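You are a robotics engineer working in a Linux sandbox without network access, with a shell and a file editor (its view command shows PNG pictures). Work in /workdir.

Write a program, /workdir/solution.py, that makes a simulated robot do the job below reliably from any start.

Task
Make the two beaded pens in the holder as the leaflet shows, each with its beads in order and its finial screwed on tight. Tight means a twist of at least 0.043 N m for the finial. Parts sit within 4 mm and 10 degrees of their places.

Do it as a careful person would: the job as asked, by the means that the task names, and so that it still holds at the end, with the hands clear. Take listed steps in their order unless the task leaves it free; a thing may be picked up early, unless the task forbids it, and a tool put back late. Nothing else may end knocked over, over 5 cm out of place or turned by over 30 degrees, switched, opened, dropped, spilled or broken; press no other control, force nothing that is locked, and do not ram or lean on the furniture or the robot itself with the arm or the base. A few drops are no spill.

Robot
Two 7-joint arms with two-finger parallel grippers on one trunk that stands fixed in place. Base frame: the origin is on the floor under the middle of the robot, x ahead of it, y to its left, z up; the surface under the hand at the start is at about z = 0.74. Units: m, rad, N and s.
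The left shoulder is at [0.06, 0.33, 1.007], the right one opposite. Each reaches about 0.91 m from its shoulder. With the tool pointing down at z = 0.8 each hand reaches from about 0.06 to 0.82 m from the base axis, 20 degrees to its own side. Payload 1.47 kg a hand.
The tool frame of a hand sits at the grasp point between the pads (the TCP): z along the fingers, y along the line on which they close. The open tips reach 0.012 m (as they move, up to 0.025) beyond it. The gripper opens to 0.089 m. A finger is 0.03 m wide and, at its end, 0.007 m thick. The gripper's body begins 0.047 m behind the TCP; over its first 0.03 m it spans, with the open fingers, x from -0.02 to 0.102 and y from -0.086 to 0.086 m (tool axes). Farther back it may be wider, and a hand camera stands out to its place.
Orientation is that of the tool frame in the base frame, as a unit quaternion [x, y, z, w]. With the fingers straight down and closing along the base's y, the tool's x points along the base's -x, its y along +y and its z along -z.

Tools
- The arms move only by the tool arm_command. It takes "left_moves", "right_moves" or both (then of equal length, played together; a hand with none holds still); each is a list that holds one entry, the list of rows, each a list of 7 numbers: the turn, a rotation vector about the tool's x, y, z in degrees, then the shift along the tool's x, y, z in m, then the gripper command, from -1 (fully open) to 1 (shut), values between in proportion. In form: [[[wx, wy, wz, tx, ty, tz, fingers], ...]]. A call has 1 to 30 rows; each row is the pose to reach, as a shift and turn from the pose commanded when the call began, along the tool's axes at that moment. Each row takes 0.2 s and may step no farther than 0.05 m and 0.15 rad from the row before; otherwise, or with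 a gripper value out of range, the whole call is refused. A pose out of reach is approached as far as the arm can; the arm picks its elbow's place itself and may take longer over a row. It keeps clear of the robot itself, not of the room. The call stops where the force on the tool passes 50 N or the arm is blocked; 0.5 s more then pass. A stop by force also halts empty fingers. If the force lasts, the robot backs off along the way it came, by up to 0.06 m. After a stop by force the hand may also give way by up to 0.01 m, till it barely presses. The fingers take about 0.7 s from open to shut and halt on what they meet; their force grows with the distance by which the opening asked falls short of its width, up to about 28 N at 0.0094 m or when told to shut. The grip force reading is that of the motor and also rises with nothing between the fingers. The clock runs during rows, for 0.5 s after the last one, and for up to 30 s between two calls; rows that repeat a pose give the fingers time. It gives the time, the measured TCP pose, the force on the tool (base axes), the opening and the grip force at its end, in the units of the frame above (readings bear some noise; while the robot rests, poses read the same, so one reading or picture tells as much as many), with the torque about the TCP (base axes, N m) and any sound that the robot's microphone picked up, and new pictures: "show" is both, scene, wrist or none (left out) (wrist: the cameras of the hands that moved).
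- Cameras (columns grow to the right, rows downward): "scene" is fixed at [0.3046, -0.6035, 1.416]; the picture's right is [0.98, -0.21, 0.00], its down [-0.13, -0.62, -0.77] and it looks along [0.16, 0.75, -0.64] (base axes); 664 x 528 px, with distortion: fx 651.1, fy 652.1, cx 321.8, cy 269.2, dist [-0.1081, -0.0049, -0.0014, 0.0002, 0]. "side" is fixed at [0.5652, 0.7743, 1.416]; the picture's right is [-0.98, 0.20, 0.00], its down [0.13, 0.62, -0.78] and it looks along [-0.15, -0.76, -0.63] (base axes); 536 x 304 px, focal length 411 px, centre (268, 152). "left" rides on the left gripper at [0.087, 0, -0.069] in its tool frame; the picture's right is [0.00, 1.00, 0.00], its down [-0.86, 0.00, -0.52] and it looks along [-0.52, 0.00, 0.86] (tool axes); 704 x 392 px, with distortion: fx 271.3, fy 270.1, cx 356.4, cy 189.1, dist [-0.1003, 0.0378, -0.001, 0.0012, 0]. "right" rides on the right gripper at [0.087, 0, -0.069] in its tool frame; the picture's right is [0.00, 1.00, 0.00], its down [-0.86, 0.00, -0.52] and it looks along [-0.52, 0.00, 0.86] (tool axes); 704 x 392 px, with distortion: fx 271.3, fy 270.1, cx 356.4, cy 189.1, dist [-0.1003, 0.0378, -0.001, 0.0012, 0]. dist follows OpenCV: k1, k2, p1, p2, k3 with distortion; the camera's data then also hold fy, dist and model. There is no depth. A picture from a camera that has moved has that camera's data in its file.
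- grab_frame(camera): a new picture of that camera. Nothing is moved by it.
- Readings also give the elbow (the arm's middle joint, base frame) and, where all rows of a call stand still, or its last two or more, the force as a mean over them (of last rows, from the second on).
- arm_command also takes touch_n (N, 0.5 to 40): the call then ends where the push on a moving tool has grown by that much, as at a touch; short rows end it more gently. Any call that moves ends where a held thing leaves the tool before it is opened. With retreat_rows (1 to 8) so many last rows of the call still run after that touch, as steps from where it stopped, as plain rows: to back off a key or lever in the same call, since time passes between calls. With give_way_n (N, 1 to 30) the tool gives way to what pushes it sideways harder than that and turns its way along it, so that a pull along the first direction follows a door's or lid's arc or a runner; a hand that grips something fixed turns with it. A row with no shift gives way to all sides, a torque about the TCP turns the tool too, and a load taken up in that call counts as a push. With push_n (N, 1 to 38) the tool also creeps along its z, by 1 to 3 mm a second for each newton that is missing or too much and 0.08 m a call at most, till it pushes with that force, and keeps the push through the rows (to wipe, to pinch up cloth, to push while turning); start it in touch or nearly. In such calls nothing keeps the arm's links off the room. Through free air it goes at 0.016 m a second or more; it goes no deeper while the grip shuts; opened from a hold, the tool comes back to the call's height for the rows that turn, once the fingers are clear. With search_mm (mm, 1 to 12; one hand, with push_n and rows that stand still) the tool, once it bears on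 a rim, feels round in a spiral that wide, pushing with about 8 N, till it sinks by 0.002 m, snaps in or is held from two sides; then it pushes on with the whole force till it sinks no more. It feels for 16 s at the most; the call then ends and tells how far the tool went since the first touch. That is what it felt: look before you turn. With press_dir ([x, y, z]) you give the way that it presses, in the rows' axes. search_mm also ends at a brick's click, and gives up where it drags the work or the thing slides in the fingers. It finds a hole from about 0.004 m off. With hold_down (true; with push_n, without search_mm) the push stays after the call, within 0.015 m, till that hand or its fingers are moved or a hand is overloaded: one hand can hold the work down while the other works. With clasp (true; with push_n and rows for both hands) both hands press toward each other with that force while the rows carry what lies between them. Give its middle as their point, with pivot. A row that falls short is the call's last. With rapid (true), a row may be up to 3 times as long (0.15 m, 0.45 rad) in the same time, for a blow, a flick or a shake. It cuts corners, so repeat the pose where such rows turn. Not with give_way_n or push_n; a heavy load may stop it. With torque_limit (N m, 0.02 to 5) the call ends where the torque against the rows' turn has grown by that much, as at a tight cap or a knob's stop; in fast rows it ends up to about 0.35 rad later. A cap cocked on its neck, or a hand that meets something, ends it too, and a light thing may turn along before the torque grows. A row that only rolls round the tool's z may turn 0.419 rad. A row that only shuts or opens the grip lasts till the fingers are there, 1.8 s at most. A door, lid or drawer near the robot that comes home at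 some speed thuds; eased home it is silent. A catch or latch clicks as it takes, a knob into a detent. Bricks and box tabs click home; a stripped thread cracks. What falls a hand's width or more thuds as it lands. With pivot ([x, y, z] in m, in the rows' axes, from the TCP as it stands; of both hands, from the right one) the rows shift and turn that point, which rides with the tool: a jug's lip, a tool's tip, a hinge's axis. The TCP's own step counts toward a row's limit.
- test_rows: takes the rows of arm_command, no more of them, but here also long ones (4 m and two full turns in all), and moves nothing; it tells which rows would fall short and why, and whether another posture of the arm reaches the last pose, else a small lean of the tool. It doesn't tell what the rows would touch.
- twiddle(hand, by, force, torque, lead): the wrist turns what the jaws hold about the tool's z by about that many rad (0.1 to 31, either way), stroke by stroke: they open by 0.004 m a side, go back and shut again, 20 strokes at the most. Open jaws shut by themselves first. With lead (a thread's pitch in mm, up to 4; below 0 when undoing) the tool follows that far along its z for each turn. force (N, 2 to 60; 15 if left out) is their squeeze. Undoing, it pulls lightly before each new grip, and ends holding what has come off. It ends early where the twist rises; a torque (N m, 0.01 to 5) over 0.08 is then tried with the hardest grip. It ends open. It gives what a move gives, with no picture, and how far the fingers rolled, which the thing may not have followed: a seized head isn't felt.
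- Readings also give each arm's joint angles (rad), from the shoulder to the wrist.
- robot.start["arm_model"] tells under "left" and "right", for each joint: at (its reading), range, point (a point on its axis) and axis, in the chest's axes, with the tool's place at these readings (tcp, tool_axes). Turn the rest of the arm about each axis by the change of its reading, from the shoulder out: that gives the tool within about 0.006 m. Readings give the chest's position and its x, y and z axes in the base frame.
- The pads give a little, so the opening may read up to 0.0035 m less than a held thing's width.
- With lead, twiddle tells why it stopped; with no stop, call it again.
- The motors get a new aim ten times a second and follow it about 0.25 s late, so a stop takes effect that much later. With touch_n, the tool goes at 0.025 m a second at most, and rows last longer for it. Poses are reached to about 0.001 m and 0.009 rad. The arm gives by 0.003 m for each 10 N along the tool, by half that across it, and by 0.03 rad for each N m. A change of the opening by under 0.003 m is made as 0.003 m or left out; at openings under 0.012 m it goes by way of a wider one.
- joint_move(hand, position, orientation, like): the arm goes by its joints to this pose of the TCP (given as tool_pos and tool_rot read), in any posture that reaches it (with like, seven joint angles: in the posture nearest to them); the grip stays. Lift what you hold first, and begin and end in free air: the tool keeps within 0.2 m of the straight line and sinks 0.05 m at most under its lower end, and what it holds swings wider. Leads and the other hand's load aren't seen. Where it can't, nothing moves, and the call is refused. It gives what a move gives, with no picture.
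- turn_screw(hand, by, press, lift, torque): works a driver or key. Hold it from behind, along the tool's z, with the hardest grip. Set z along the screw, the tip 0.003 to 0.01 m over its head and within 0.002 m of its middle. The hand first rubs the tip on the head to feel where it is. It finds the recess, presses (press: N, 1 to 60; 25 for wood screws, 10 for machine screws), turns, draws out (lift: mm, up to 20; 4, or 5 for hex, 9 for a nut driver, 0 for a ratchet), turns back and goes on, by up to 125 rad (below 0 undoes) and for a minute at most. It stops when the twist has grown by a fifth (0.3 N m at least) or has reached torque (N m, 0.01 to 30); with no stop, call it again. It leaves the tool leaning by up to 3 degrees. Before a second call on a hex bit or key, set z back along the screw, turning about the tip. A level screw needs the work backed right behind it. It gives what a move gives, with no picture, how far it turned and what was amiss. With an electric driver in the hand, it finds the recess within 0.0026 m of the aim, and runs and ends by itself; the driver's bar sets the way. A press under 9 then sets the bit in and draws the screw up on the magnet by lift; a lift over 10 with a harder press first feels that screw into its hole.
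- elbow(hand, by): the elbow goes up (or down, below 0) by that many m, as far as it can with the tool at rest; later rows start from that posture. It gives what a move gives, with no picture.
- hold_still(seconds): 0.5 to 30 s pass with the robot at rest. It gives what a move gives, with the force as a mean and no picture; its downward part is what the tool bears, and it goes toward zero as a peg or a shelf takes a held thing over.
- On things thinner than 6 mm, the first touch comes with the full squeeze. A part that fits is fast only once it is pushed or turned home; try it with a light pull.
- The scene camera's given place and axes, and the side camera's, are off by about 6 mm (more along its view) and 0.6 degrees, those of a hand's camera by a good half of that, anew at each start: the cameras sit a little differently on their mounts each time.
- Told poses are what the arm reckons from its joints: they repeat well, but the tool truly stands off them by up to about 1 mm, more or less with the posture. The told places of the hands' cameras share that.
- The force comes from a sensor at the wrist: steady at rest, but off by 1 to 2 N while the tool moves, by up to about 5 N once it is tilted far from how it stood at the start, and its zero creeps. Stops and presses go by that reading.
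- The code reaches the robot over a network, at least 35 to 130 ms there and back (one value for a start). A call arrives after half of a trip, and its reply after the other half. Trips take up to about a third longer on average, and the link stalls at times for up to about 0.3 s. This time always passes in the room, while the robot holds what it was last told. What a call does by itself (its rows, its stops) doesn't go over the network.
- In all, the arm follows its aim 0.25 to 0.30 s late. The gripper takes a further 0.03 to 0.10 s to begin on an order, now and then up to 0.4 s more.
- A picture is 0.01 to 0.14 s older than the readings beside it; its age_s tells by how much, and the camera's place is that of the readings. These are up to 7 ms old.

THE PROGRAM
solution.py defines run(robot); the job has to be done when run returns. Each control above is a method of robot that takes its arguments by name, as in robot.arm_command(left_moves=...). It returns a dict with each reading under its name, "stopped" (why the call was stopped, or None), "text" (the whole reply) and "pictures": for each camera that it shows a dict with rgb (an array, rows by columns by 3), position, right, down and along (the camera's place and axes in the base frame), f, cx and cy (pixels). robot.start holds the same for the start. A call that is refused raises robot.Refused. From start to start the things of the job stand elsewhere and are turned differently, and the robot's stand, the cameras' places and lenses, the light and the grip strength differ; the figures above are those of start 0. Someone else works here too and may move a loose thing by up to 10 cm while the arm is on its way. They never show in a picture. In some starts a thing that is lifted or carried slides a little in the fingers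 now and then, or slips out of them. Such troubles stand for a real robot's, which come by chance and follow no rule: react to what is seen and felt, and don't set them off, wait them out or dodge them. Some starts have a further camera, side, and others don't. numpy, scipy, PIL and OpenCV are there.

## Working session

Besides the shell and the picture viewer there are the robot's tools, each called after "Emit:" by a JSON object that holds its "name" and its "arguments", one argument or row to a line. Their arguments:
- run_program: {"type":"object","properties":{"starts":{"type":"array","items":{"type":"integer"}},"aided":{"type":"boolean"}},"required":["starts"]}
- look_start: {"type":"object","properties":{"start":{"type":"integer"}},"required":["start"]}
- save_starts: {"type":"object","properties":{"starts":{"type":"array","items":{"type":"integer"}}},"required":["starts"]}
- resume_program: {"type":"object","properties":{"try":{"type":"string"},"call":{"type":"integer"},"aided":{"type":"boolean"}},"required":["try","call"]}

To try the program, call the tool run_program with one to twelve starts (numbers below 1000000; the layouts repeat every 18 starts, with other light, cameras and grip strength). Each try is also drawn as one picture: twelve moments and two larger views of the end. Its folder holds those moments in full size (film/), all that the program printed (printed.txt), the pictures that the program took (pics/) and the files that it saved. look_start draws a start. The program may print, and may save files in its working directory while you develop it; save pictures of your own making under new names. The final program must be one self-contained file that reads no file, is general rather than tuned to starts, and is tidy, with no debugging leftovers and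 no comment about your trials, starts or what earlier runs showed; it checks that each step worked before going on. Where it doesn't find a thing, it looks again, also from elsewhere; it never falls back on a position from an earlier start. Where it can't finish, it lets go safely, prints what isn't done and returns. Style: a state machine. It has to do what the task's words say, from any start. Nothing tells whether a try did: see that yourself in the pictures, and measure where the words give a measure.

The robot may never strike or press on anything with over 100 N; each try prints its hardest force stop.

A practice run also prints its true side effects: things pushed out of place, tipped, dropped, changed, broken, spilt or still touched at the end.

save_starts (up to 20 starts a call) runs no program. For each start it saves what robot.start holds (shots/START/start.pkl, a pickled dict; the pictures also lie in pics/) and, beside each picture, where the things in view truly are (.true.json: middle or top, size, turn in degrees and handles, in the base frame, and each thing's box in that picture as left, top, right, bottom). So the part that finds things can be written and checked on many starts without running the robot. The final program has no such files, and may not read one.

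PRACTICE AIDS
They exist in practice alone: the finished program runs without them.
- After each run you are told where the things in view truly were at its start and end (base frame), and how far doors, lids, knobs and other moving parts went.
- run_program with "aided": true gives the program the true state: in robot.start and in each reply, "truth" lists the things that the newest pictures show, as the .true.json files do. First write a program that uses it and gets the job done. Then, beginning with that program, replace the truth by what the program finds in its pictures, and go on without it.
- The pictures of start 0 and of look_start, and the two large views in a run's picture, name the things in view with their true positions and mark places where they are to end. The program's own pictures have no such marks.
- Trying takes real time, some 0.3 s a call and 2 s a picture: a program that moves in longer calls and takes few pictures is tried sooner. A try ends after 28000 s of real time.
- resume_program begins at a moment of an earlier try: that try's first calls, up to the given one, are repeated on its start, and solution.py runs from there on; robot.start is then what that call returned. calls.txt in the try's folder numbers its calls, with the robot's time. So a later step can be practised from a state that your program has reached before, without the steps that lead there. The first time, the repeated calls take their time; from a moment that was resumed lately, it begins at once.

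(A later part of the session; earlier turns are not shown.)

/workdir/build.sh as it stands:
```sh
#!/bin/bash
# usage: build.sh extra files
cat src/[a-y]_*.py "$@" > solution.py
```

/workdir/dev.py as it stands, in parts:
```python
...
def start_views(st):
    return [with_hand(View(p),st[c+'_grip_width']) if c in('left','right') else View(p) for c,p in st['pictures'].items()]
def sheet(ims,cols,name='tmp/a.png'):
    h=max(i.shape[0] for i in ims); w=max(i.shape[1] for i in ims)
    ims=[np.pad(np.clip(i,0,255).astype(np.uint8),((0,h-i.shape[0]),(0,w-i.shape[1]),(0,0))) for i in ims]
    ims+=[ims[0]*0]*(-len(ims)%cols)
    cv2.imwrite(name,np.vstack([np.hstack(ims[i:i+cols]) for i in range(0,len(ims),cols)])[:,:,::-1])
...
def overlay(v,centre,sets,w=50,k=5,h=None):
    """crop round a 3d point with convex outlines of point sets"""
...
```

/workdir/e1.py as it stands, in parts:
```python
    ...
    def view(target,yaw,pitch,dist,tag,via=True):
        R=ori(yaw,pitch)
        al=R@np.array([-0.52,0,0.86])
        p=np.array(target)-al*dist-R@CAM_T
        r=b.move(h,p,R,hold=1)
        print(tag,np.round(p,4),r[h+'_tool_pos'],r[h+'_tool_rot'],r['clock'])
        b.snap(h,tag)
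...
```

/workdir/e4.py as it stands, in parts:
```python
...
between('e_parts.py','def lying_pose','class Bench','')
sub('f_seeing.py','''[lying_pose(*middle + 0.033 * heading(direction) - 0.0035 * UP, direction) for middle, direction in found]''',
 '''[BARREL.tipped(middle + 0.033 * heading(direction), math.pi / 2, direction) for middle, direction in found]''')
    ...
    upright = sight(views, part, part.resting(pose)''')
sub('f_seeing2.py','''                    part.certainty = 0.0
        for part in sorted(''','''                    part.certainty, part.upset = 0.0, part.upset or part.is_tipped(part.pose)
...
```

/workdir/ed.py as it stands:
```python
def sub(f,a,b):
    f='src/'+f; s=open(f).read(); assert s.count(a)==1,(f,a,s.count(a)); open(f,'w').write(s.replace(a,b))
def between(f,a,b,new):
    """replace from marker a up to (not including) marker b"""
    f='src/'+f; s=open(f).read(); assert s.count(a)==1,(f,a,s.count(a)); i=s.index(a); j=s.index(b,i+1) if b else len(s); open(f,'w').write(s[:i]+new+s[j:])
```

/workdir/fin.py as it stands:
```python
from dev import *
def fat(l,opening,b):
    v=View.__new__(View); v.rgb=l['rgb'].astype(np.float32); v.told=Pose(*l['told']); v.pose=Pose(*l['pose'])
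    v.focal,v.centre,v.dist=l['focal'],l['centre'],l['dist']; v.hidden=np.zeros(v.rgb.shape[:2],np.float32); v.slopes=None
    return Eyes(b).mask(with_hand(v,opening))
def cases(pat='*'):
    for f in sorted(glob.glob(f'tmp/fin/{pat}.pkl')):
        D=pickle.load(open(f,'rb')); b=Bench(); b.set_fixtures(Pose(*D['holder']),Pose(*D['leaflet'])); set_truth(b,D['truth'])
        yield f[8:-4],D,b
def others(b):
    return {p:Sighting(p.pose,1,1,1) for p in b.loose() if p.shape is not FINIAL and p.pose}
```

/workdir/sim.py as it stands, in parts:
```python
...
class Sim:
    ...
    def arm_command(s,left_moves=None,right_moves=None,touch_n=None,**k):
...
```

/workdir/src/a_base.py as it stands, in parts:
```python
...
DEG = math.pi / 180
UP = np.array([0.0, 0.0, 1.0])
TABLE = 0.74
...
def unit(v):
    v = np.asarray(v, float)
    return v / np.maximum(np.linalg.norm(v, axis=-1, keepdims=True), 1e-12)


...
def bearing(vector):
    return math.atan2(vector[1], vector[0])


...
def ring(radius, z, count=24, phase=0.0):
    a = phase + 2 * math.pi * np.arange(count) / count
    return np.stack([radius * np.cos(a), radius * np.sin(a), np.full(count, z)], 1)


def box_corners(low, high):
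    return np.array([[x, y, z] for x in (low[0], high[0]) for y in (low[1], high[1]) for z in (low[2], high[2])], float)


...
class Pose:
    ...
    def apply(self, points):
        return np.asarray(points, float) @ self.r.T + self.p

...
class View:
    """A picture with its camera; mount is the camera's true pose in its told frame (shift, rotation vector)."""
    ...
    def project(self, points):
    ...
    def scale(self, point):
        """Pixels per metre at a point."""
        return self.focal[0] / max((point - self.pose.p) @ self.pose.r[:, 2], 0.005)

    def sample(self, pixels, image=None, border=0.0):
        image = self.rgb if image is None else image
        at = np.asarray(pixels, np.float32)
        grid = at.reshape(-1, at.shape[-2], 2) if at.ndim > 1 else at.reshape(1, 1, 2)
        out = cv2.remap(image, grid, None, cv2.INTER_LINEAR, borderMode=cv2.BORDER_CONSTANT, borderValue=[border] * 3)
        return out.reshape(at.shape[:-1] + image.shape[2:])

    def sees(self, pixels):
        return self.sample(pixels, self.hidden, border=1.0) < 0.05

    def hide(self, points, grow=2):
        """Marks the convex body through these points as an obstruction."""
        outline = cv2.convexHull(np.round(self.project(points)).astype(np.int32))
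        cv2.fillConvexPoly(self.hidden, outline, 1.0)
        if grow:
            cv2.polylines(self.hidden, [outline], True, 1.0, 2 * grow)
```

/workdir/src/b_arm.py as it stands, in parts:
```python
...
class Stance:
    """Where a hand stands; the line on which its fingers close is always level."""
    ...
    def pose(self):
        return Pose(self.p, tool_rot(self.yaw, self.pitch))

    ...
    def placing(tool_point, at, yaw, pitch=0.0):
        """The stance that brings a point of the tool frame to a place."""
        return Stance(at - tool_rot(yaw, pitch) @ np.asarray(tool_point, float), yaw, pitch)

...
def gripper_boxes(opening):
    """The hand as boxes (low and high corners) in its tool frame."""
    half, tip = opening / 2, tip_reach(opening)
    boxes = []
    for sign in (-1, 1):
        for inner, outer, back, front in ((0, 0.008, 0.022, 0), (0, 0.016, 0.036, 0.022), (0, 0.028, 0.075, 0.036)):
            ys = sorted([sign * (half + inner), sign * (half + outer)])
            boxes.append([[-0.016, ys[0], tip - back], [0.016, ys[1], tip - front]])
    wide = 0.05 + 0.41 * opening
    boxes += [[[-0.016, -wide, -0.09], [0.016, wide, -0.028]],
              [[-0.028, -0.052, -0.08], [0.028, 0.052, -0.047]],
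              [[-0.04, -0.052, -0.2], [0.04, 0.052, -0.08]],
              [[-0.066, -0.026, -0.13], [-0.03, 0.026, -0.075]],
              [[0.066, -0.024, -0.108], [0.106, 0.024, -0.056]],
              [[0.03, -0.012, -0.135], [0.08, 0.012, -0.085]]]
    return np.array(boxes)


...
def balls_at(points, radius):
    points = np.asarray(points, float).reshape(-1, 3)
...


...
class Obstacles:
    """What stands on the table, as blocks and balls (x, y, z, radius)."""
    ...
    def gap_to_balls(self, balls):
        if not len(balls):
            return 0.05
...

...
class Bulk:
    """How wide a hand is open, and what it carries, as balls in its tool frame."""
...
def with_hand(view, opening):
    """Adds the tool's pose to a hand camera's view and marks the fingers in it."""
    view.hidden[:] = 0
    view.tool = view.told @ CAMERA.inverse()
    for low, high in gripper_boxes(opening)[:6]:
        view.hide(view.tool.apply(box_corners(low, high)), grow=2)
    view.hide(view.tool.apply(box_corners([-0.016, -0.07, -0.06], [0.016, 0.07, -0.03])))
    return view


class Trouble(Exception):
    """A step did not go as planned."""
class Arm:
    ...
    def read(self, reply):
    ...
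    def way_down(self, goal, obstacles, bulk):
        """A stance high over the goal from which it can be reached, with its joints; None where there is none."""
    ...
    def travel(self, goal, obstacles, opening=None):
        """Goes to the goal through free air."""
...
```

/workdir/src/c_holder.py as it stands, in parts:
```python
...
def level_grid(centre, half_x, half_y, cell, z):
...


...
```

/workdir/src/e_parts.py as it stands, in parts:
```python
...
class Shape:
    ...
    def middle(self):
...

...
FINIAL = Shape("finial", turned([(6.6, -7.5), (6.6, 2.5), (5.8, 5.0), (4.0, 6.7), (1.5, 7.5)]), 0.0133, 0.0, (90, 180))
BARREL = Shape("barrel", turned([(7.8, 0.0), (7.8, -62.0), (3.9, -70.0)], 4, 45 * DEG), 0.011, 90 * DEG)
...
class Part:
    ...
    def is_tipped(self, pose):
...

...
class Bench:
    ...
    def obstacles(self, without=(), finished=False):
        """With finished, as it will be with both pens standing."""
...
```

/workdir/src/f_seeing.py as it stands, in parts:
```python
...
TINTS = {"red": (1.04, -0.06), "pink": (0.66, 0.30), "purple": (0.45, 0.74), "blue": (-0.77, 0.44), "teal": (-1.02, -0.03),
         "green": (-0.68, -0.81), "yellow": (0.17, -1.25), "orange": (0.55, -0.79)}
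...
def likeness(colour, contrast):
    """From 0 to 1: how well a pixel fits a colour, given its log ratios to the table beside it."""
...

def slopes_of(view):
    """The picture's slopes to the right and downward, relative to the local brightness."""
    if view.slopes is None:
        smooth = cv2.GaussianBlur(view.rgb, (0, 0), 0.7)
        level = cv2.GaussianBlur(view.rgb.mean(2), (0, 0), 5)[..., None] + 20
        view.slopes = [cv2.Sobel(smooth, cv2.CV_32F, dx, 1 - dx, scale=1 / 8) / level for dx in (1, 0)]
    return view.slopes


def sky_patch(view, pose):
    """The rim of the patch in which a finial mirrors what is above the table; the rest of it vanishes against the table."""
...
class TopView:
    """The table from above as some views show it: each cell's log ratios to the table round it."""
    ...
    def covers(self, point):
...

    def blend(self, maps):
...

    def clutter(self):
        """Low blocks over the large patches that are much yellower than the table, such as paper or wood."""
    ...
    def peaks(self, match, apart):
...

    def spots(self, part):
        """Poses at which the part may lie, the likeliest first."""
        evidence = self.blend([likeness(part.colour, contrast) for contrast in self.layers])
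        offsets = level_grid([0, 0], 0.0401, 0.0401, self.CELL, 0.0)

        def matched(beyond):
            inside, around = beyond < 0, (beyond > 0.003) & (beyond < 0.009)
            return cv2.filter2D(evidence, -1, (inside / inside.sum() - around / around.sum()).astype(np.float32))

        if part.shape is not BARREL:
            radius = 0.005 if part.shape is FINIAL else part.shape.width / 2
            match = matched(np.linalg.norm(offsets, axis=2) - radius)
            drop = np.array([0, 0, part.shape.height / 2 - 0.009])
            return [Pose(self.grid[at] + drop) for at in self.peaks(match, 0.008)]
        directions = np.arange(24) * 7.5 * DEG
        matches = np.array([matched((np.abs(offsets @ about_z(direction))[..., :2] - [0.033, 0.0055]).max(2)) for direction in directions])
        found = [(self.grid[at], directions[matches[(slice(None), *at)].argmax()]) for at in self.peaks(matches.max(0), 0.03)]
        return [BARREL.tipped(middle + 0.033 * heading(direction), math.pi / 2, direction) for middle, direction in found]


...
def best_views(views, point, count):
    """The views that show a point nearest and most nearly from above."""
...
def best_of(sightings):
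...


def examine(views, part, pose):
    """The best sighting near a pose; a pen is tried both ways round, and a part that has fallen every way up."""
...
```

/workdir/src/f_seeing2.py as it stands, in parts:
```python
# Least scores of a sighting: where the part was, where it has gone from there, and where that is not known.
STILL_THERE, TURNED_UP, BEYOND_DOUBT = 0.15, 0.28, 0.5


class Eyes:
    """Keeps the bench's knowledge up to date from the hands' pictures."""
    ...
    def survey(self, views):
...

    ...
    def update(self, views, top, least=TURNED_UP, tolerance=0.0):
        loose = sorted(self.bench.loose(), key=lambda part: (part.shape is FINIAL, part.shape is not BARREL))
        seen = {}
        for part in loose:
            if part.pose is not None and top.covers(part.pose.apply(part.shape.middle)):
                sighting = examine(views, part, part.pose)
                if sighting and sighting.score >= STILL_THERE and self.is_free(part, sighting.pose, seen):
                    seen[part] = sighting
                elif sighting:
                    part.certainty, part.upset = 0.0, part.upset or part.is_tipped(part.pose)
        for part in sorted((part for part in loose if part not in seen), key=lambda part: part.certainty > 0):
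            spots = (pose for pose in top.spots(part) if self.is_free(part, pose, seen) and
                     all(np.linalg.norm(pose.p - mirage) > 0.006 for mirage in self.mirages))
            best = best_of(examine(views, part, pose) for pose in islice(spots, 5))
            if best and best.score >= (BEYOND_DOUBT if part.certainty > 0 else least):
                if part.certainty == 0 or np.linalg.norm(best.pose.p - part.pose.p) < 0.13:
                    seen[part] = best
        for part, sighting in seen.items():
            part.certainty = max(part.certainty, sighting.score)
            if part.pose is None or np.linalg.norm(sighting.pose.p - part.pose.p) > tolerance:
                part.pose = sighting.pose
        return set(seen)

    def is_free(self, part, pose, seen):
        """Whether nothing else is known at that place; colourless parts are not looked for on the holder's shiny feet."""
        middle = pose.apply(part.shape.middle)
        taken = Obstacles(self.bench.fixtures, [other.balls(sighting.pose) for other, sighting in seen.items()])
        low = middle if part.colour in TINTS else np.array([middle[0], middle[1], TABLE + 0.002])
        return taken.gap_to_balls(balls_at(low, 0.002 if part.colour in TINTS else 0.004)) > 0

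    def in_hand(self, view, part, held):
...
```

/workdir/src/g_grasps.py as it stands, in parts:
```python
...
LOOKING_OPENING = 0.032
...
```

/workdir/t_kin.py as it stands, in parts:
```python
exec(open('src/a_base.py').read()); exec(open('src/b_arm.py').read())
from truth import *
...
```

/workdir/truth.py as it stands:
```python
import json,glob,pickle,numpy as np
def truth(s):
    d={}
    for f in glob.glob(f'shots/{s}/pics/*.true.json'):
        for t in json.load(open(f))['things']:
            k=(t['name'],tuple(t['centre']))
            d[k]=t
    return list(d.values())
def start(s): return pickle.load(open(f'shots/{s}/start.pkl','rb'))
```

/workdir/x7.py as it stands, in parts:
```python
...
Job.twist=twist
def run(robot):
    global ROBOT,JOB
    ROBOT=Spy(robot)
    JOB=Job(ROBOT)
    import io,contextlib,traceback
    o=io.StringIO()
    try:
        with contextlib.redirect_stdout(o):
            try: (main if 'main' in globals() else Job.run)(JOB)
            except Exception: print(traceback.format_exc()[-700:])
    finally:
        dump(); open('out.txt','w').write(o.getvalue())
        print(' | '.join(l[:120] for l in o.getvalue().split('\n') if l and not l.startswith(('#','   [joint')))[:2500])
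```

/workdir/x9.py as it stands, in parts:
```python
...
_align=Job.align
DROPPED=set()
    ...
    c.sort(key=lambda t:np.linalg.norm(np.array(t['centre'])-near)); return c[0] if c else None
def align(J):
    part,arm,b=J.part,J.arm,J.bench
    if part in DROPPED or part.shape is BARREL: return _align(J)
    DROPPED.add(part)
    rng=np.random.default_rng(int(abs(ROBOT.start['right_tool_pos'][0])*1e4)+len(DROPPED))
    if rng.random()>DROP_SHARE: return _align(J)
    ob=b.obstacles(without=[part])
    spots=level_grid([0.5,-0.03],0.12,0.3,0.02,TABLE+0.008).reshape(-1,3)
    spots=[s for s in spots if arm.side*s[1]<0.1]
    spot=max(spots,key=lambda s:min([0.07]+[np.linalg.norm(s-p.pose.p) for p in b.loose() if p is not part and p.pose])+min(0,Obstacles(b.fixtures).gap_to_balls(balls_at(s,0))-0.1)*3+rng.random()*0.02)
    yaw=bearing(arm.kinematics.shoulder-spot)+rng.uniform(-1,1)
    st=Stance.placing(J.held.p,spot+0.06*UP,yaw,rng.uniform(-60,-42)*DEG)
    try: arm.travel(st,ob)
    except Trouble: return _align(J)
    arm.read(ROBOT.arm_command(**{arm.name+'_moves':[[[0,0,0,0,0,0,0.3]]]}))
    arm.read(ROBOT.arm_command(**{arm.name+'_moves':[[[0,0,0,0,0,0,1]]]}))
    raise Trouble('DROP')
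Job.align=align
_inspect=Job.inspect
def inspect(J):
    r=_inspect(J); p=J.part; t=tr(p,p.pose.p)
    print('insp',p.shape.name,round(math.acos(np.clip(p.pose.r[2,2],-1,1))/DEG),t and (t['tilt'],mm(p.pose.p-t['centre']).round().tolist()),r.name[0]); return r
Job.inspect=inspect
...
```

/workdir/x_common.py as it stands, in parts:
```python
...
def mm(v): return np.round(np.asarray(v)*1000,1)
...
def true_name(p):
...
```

View /workdir/tmp/a.png

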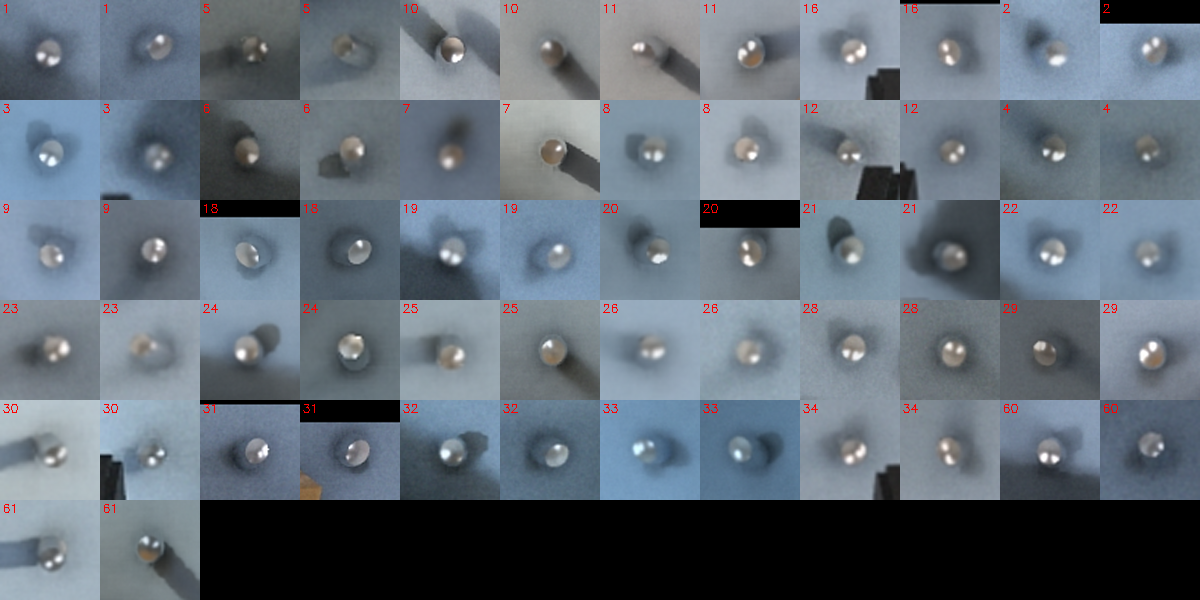

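```bash
cd /workdir && python - <<'EOF'
from ed import *
sub('b_arm.py','((0, 0.008, 0.022, 0), (0, 0.016, 0.036, 0.022), (0, 0.028, 0.075, 0.036))','((0, 0.008, 0.019, 0), (0, 0.016, 0.036, 0.019), (0, 0.028, 0.075, 0.036))')
sub('b_arm.py','''    for low, high in gripper_boxes(opening)[:6]:
        view.hide(view.tool.apply(box_corners(low, high)), grow=2)
''','''    for (low, high), grow in zip(gripper_boxes(opening), (2, 4, 4) * 2):
        view.hide(view.tool.apply(box_corners(low, high)), grow)
''')
EOF
cat > t33.py <<'EOF'
from fin import *
def busy(c,s=1.6):
    c=c.astype(np.float32); gx,gy=(cv2.Sobel(c,cv2.CV_32F,d,1-d,scale=1/8) for d in (1,0))
    xx,yy,xy=(cv2.GaussianBlur((a*b).mean(2),(0,0),s) for a,b in((gx,gx),(gy,gy),(gx,gy)))
    return np.sqrt(np.maximum((xx+yy)/2-np.sqrt(((xx-yy)/2)**2+xy**2),0))
def tophat(c):
    g=c.mean(2).astype(np.float32); t=cv2.morphologyEx(g,cv2.MORPH_TOPHAT,cv2.getStructuringElement(cv2.MORPH_ELLIPSE,(5,5)))
    return cv2.GaussianBlur(t,(0,0),1.2)
offsets = level_grid([0, 0], 0.0401, 0.0401, 0.002, 0.0)
def matched(ev,r=0.005):
    beyond=np.linalg.norm(offsets,axis=2)-r
    inside, around = beyond < 0, (beyond > 0.003) & (beyond < 0.009)
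    return cv2.filter2D(ev, -1, (inside / inside.sum() - around / around.sum()).astype(np.float32))
def maps(top):
    ch=top.blend([likeness('chrome',c) for c in top.layers])
    er=lambda m,w:m*cv2.erode((w>0).astype(np.uint8),np.ones((3,3)))
    bs=top.blend([er(busy(c),w) for c,w in zip(top.layers,top.weights)])
    th=top.blend([tophat(c) for c in top.layers])
    return dict(chrome=matched(ch),busy=matched(bs)*12,hat=matched(th)*8,both=matched(0.5*ch+12*np.minimum(bs,0.06)),geo=np.sqrt(np.maximum(matched(ch),0)*np.maximum(matched(bs)*12,0)))
def ranks(top,b,E,fins):
    seen=others(b); out={}
    for n,m in maps(top).items():
        c=[top.grid[at] for at in top.peaks(m,0.008)]
        c=[p for p in c if p[0]>0.25 and E.is_free(b.parts[12],Pose(p),seen)]
        c=[p for p in c]
        isf=[min(np.linalg.norm(p[:2]-f[:2]) for f in fins)<0.008 for p in c]
        out[n]=[]
        for f in fins:
            hit=[i for i,p in enumerate(c) if np.linalg.norm(p[:2]-f[:2])<0.0045]
            out[n].append(hit[0]-sum(isf[:hit[0]]) if hit else 99)
    return out
if __name__=='__main__':
  R={};S={}
  for name,D,b in cases():
    V=[fat(l,LOOKING_OPENING,b) for l in D['views']]; E=Eyes(b)
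    top=TopView(V,[0.56,-0.02],0.3,0.52); b.fixtures+=top.clutter()
    fins=[p.pose.p for p in b.parts[12:]]
    r=ranks(top,b,E,fins)
    for n in r: R.setdefault(n,[]).extend(r[n])
    for v in V:
        for f in fins:
            if not best_views([v],f,1) or np.linalg.norm(v.pose.p-f)>0.3 or not v.sees(v.project(f+ring(0.012,0,8))).all(): continue
            top=TopView([v],f+[0.0303,0.0207,0],0.15,0.15)
            if not top.layers: continue
            r=ranks(top,b,E,[f]+[g for g in fins if g is not f])
            for n in r: S.setdefault(n,[]).append(r[n][0])
  for T in (R,S):
    for n,r in T.items():
        r=np.array(r); print(n,len(r),'top1 %.2f top3 %.2f top5 %.2f top10 %.2f miss %.2f'%tuple([(r<k).mean() for k in (1,3,5,10)]+[(r==99).mean()]))
    print('union chrome4+busy4',np.mean((np.array(T['chrome'])<4)|(np.array(T['busy'])<4)))
EOF
time python t33.py
```

```text
chrome 62 top1 0.90 top3 0.94 top5 0.95 top10 0.98 miss 0.00
busy 62 top1 0.11 top3 0.65 top5 0.77 top10 0.81 miss 0.18
hat 62 top1 0.92 top3 0.98 top5 1.00 top10 1.00 miss 0.00
both 62 top1 0.92 top3 0.98 top5 0.98 top10 0.98 miss 0.02
geo 62 top1 0.97 top3 1.00 top5 1.00 top10 1.00 miss 0.00
union chrome4+busy4 0.967741935483871
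chrome 268 top1 0.84 top3 0.85 top5 0.86 top10 0.87 miss 0.13
busy 268 top1 0.28 top3 0.44 top5 0.49 top10 0.54 miss 0.43
hat 268 top1 0.78 top3 0.85 top5 0.85 top10 0.85 miss 0.15
both 268 top1 0.79 top3 0.85 top5 0.85 top10 0.85 miss 0.15
geo 268 top1 0.84 top3 0.87 top5 0.87 top10 0.87 miss 0.13
union chrome4+busy4 0.8656716417910447
real	0m39.557s
user	0m39.858s
sys	0m1.011s
```

```bash
cd /workdir && python - <<'EOF'
s=open('t33.py').read()
i=s.index("    return dict(chrome"); j=s.index("def ranks")
s=s[:i]+'''    P=lambda m:np.maximum(m,0)
    th2=top.blend([np.minimum(tophat(c)/0.15,1) for c in top.layers])
    pr=top.blend([likeness('chrome',c)*np.minimum(tophat(c)/0.1,1) for c in top.layers])
    mx=top.blend([0.3*likeness('chrome',c)+np.minimum(tophat(c)/0.15,1) for c in top.layers])
    return dict(chrome=matched(ch),busy=matched(bs)*12,hat=matched(th)*8,hat2=matched(th2),prod=matched(pr)*2,mix=matched(mx),geo=np.sqrt(P(matched(ch))*P(matched(bs)*12)),geo2=np.sqrt(P(matched(ch))*P(matched(th)*8)))
'''+s[j:]
s=s.replace("<0.0045]","<0.006]").replace("            if not top.layers: continue\n","            if not top.layers or unit(v.pose.p-f)[2]<0.65: continue\n")
open('t33.py','w').write(s)
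EOF
time python t33.py
```

```text
chrome 62 top1 0.90 top3 0.94 top5 0.95 top10 0.98 miss 0.00
busy 62 top1 0.15 top3 0.69 top5 0.85 top10 0.90 miss 0.08
hat 62 top1 0.92 top3 0.98 top5 1.00 top10 1.00 miss 0.00
hat2 62 top1 0.97 top3 1.00 top5 1.00 top10 1.00 miss 0.00
prod 62 top1 0.90 top3 0.98 top5 1.00 top10 1.00 miss 0.00
mix 62 top1 0.98 top3 1.00 top5 1.00 top10 1.00 miss 0.00
geo 62 top1 0.97 top3 1.00 top5 1.00 top10 1.00 miss 0.00
geo2 62 top1 0.95 top3 0.98 top5 1.00 top10 1.00 miss 0.00
union chrome4+busy4 0.9838709677419355
chrome 268 top1 0.94 top3 0.96 top5 0.97 top10 0.98 miss 0.01
busy 268 top1 0.35 top3 0.62 top5 0.69 top10 0.79 miss 0.17
hat 268 top1 0.87 top3 0.95 top5 0.95 top10 0.96 miss 0.04
hat2 268 top1 0.90 top3 0.95 top5 0.95 top10 0.96 miss 0.04
prod 268 top1 0.92 top3 0.96 top5 0.97 top10 0.98 miss 0.02
mix 268 top1 0.92 top3 0.96 top5 0.97 top10 0.97 miss 0.03
geo 268 top1 0.94 top3 0.99 top5 0.99 top10 0.99 miss 0.01
geo2 268 top1 0.94 top3 0.97 top5 0.97 top10 0.98 miss 0.02
union chrome4+busy4 0.9813432835820896
real	1m2.419s
user	1m2.457s
sys	0m1.200s
```

```bash
cd /workdir && python - <<'EOF'
from ed import *
sub('f_seeing.py','''        evidence = self.blend([likeness(part.colour, contrast) for contrast in self.layers])
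''','''        evidence = self.blend([likeness(part.colour, contrast) for contrast in self.layers])
        if part.shape is FINIAL:
            evidence = 0.3 * evidence + self.blend([sparkle(contrast) for contrast in self.layers])
''')
sub('f_seeing.py','''def slopes_of(view):''','''def sparkle(contrast):
    """From 0 to 1: how far small spots stand out brighter than what is close round them."""
    spots = cv2.morphologyEx(contrast.mean(2), cv2.MORPH_TOPHAT, cv2.getStructuringElement(cv2.MORPH_ELLIPSE, (5, 5)))
    return np.minimum(cv2.GaussianBlur(spots, (0, 0), 1.2) / 0.15, 1)


def slopes_of(view):''')
EOF
cat > t34.py <<'EOF'
from fin import *
R=[];S=[];ims=[]
def go(V,top,b,E,fins,name,want):
    part=b.parts[12]; seen=others(b)
    c=[p for p in top.spots(part) if p.p[0]>0.25 and E.is_free(part,p,seen)][:6]
    ss=[s for s in (examine(V,part,p) for p in c) if s]
    tr=[max([s.score for s in ss if np.linalg.norm(s.pose.p[:2]-f[:2])<0.004],default=0) for f in want]
    fs=[s for s in ss if min(np.linalg.norm(s.pose.p[:2]-f[:2]) for f in fins)>0.01]
    f=best_of(fs)
    for s in [f]:
        if s and s.score>0.22:
            v=best_views(V,s.pose.p,1); 
            if v:
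                v=v[0]; w=int(0.05*v.scale(s.pose.p)); im=cv2.resize(overlay(v,s.pose.p,[(sky_patch(v,s.pose),(255,0,0))],w,4),(120,120)); cv2.putText(im,'%s %.2f m%.1f'%(name[9:]+'S'*(len(V)>1),s.score,s.mark),(2,12),0,0.4,(255,255,0),1); ims.append(im)
    return [(t,f.score if f else 0) for t in tr]
for name,D,b in cases():
    V=[fat(l,LOOKING_OPENING,b) for l in D['views']]; E=Eyes(b)
    top=TopView(V,[0.56,-0.02],0.3,0.52); b.fixtures+=top.clutter()
    fins=[p.pose.p for p in b.parts[12:]]
    R+=go(V,top,b,E,fins,name,fins)
    for v in V:
        for f in fins:
            if not best_views([v],f,1) or np.linalg.norm(v.pose.p-f)>0.3 or not v.sees(v.project(f+ring(0.012,0,8))).all(): continue
            top=TopView([v],f+[0.0303,0.0207,0],0.15,0.15)
            if not top.layers or unit(v.pose.p-f)[2]<0.65: continue
            S+=go([v],top,b,E,fins,name,[f])
for T in (R,S):
    T=np.array(T); print(len(T),'true',np.percentile(T[:,0],[0,2,5,10,25,50]).round(2),'false',np.percentile(T[:,1],[50,75,90,95,98,100]).round(2),'beaten',(T[:,1]>=T[:,0]).mean().round(3))
sheet(ims[:70],10)
EOF
time python t34.py
```

```text
62 true [0.12 0.16 0.23 0.34 0.5  0.58] false [0.02 0.03 0.09 0.18 0.19 0.19] beaten 0.0
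268 true [0.   0.13 0.28 0.35 0.51 0.61] false [0.02 0.04 0.1  0.23 0.31 0.66] beaten 0.019
real	0m35.026s
user	0m35.562s
sys	0m0.701s
```

View /workdir/tmp/a.png

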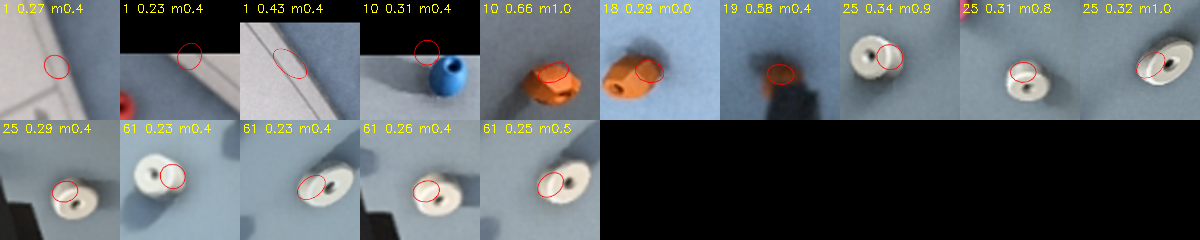

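```bash
cd /workdir && python - <<'EOF'
from ed import *
sub('f_seeing2.py','''            best = best_of(examine(views, part, pose) for pose in islice(spots, 5))
''','''            sightings = filter(None, (examine(views, part, pose) for pose in islice(spots, 5)))
            best = best_of(sighting for sighting in sightings if self.is_free(part, sighting.pose, seen))
''')
sub('f_seeing2.py','''        return taken.gap_to_balls(balls_at(low, 0.002 if part.colour in TINTS else 0.004)) > 0
''','''        return middle[0] > NEAR_EDGE and taken.gap_to_balls(balls_at(low, 0.002 if part.colour in TINTS else 0.004)) > 0
''')
sub('f_seeing2.py','''STILL_THERE, TURNED_UP, BEYOND_DOUBT = 0.15, 0.28, 0.5
''','''STILL_THERE, TURNED_UP, BEYOND_DOUBT = 0.15, 0.28, 0.5
NEAR_EDGE = 0.22           # of the table's usable part
''')
EOF
sed -i 's/ss=\[s for s in (examine(V,part,p) for p in c) if s\]/ss=[s for s in (examine(V,part,p) for p in c) if s and E.is_free(part,s.pose,seen)]/' t34.py; python t34.py
python - <<'EOF'
from dev import *
# where is the table's near edge, and how near do parts lie?
xs=[]
for n in range(18): xs+=[t['centre'][:2] for t in truth(n)]
xs=np.array(xs); print(xs.min(0),xs.max(0))
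ims=[]
for n in (0,5,9,14,22,31):
    st=start(n); V=start_views(st); g=level_grid([0.5,0],0.5,0.8,0.004,TABLE)
    v=[v for v in V][0]; im=v.sample(v.project(g)); im[int(0.22/0.004),:]=(255,0,0); ims.append(im[::-1,::-1])
sheet(ims,3)
EOF
```

```text
62 true [0.12 0.16 0.23 0.34 0.5  0.58] false [0.01 0.02 0.04 0.1  0.17 0.18] beaten 0.0
268 true [0.   0.13 0.28 0.35 0.51 0.61] false [0.02 0.03 0.08 0.15 0.29 0.66] beaten 0.019
[ 0.31  -0.444] [0.932 0.382]Traceback (most recent call last):
  File "<stdin>", line 8, in <module>
  File "/workdir/truth.py", line 9, in start
    def start(s): return pickle.load(open(f'shots/{s}/start.pkl','rb'))
                                     ~~~~^^^^^^^^^^^^^^^^^^^^^^^^^^^^^
FileNotFoundError: [Errno 2] No such file or directory: 'shots/22/start.pkl'
```

View /workdir/tmp/a.png

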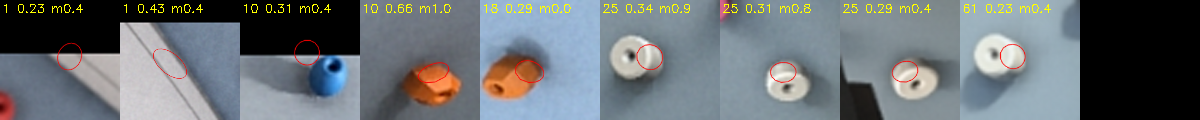

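```bash
cd /workdir && python - <<'EOF'
from ed import *
between('f_seeing2.py','        seen = {}\n','        for part, sighting in seen.items():\n            part.certainty','''        seen = {}

        def accept(part, sighting):
            seen[part] = sighting
            for view in best_views(views, sighting.pose.p, len(views)):
                view.hide(sighting.pose.apply(part.shape.points), 1)

        for part in loose:
            if part.pose is not None and top.covers(part.pose.apply(part.shape.middle)):
                sighting = examine(views, part, part.pose)
                if sighting and sighting.score >= STILL_THERE and self.is_free(part, sighting.pose, seen):
                    accept(part, sighting)
                elif sighting:
                    part.certainty, part.upset = 0.0, part.upset or part.is_tipped(part.pose)
        for part in sorted((part for part in loose if part not in seen), key=lambda part: part.certainty > 0):
            spots = (pose for pose in top.spots(part) if self.is_free(part, pose, seen) and
                     all(np.linalg.norm(pose.p - mirage) > 0.006 for mirage in self.mirages))
            sightings = filter(None, (examine(views, part, pose) for pose in islice(spots, 5)))
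            best = best_of(sighting for sighting in sightings if self.is_free(part, sighting.pose, seen))
            if best and best.score >= (BEYOND_DOUBT if part.certainty > 0 else least):
                if part.certainty == 0 or np.linalg.norm(best.pose.p - part.pose.p) < 0.13:
                    accept(part, best)
''')
EOF
cat > t35.py <<'EOF'
"""whole survey on cached runs, then replay of the single views with everything known"""
from fin import *
tot=0;bad=0;E1=[]
for name,D,b in cases(sys.argv[1] if len(sys.argv)>1 else '*'):
    V=[fat(l,LOOKING_OPENING,b) for l in D['views']]; E=Eyes(b)
    T={p:p.pose for p in b.parts}
    for p in b.parts: p.pose=None
    E.survey(V); out=[]
    for p in b.parts:
        ts=[T[q] for q in b.parts if true_name(q)==true_name(p)]
        e=min(np.linalg.norm((p.pose.p-t.p)[:2]) for t in ts) if p.pose else 9
        E1.append(e)
        if e>0.004 or p.certainty<0.28: out.append('%s e%.0f c%.2f'%(p.colour+p.shape.name[:3],e*1e3,p.certainty))
    if out: print(name,' | '.join(out))
print(np.percentile(E1,[50,90,99])*1e3)
EOF
time python t35.py
python - <<'EOF'
from dev import *
ims=[]
for n in (0,5,9,14,41,50):
    st=start(n); V=start_views(st); g=level_grid([0.5,0],0.5,0.8,0.004,TABLE)
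    v=View(st['pictures']['scene']); im=v.sample(v.project(g)); im[int(0.22/0.004),:]=(255,0,0); ims.append(im[::-1,::-1])
sheet(ims,3)
EOF
```

```text
017_start5 chromefin e1 c0.23
018_start11 chromefin e2 c0.12
020_start19 tealbar e67 c0.46 | yellowcub e9000 c0.00
022_start30 chromefin e1 c0.15
024_start61 chromefin e2 c0.25 | chromefin e2 c0.19
[0.80277297 1.61877084 2.33321783]
real	1m43.294s
user	1m43.585s
sys	0m0.944s
```

View /workdir/tmp/a.png

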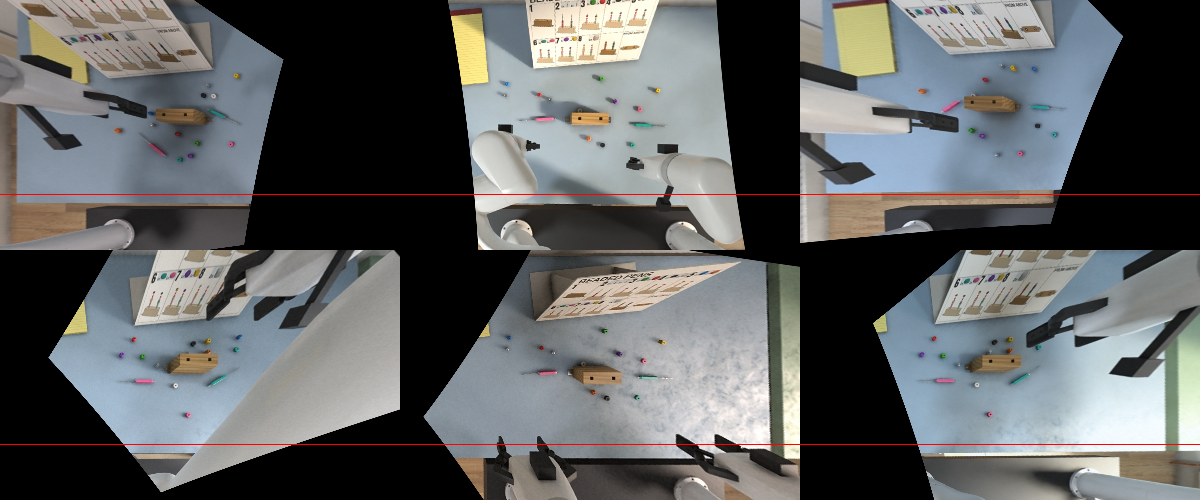

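```bash
cd /workdir && sed -i 's/^NEAR_EDGE = 0.22 /NEAR_EDGE = 0.24 /' src/f_seeing2.py && python - <<'EOF'
s=open('x9.py').read()
i=s.index("def align(J):"); j=s.index("Job.align=align")
s=s[:i]+'''def slip(arm,how):
    arm.read(ROBOT.arm_command(**{arm.name+'_moves':[[[0,0,0,0,0,0,0.3]]]}))
    arm.read(ROBOT.arm_command(**{arm.name+'_moves':[[[0,0,0,0,0,0,1]]]}))
    raise Trouble('DROP'+how)
def align(J):
    part,arm,b=J.part,J.arm,J.bench
    if part in DROPPED: return _align(J)
    DROPPED.add(part)
    rng=np.random.default_rng(int(abs(ROBOT.start['right_tool_pos'][0])*1e4)+len(DROPPED))
    u=rng.random()
    if u>0.75: return _align(J)
    if u>0.55:
        _align(J); slip(arm,'H')
    ob=b.obstacles(without=[part])
    spots=level_grid([0.5,-0.03],0.12,0.3,0.02,TABLE+0.008).reshape(-1,3)
    spots=[s for s in spots if arm.side*s[1]<0.1]
    spot=max(spots,key=lambda s:min([0.07]+[np.linalg.norm(s-p.pose.p) for p in b.loose() if p is not part and p.pose])+min(0,Obstacles(b.fixtures).gap_to_balls(balls_at(s,0))-0.1)*3+rng.random()*0.02)
    for k in range(12):
        yaw=bearing(arm.kinematics.shoulder-spot)+rng.uniform(-2,2)
        st=Stance.placing(J.held.p,spot+(0.1 if part.shape is BARREL else 0.045)*UP,yaw,rng.uniform(50,64)*DEG*(0.5 if part.shape is BARREL else 1))
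        if arm.way_down(st,ob,Bulk(0.03,arm.load)): break
    else: return _align(J)
    arm.travel(st,ob); slip(arm,'')
'''+s[j:]
s=s.replace("""    print('insp',p.shape.name,round(math.acos(np.clip(p.pose.r[2,2],-1,1))/DEG),t and (t['tilt'],mm(p.pose.p-t['centre']).round().tolist()),r.name[0]); return r""",
"""    print('insp',round(math.acos(np.clip(p.pose.r[2,2],-1,1))/DEG),t and (t['tilt'],round(np.linalg.norm(p.pose.p-t['centre'])*1e3)),r.name[0]); return r""")
open('x9.py','w').write(s)
s=open('x7.py').read()
s=s.replace("""        print(' | '.join(l[:120]""","""        print('|'.join(short(l)[:100]""").replace("def run(robot):","""def short(l):
    for a,b in ((' (right pen)','R'),(' (left pen)','L'),('chrome ',''),('moved','mv'),('   ',''),('  ',' ')): l=l.replace(a,b)
    return l
def run(robot):""")
open('x7.py','w').write(s)
EOF
./build.sh x_common.py x7.py x9.py
```

```text
(no output)
```

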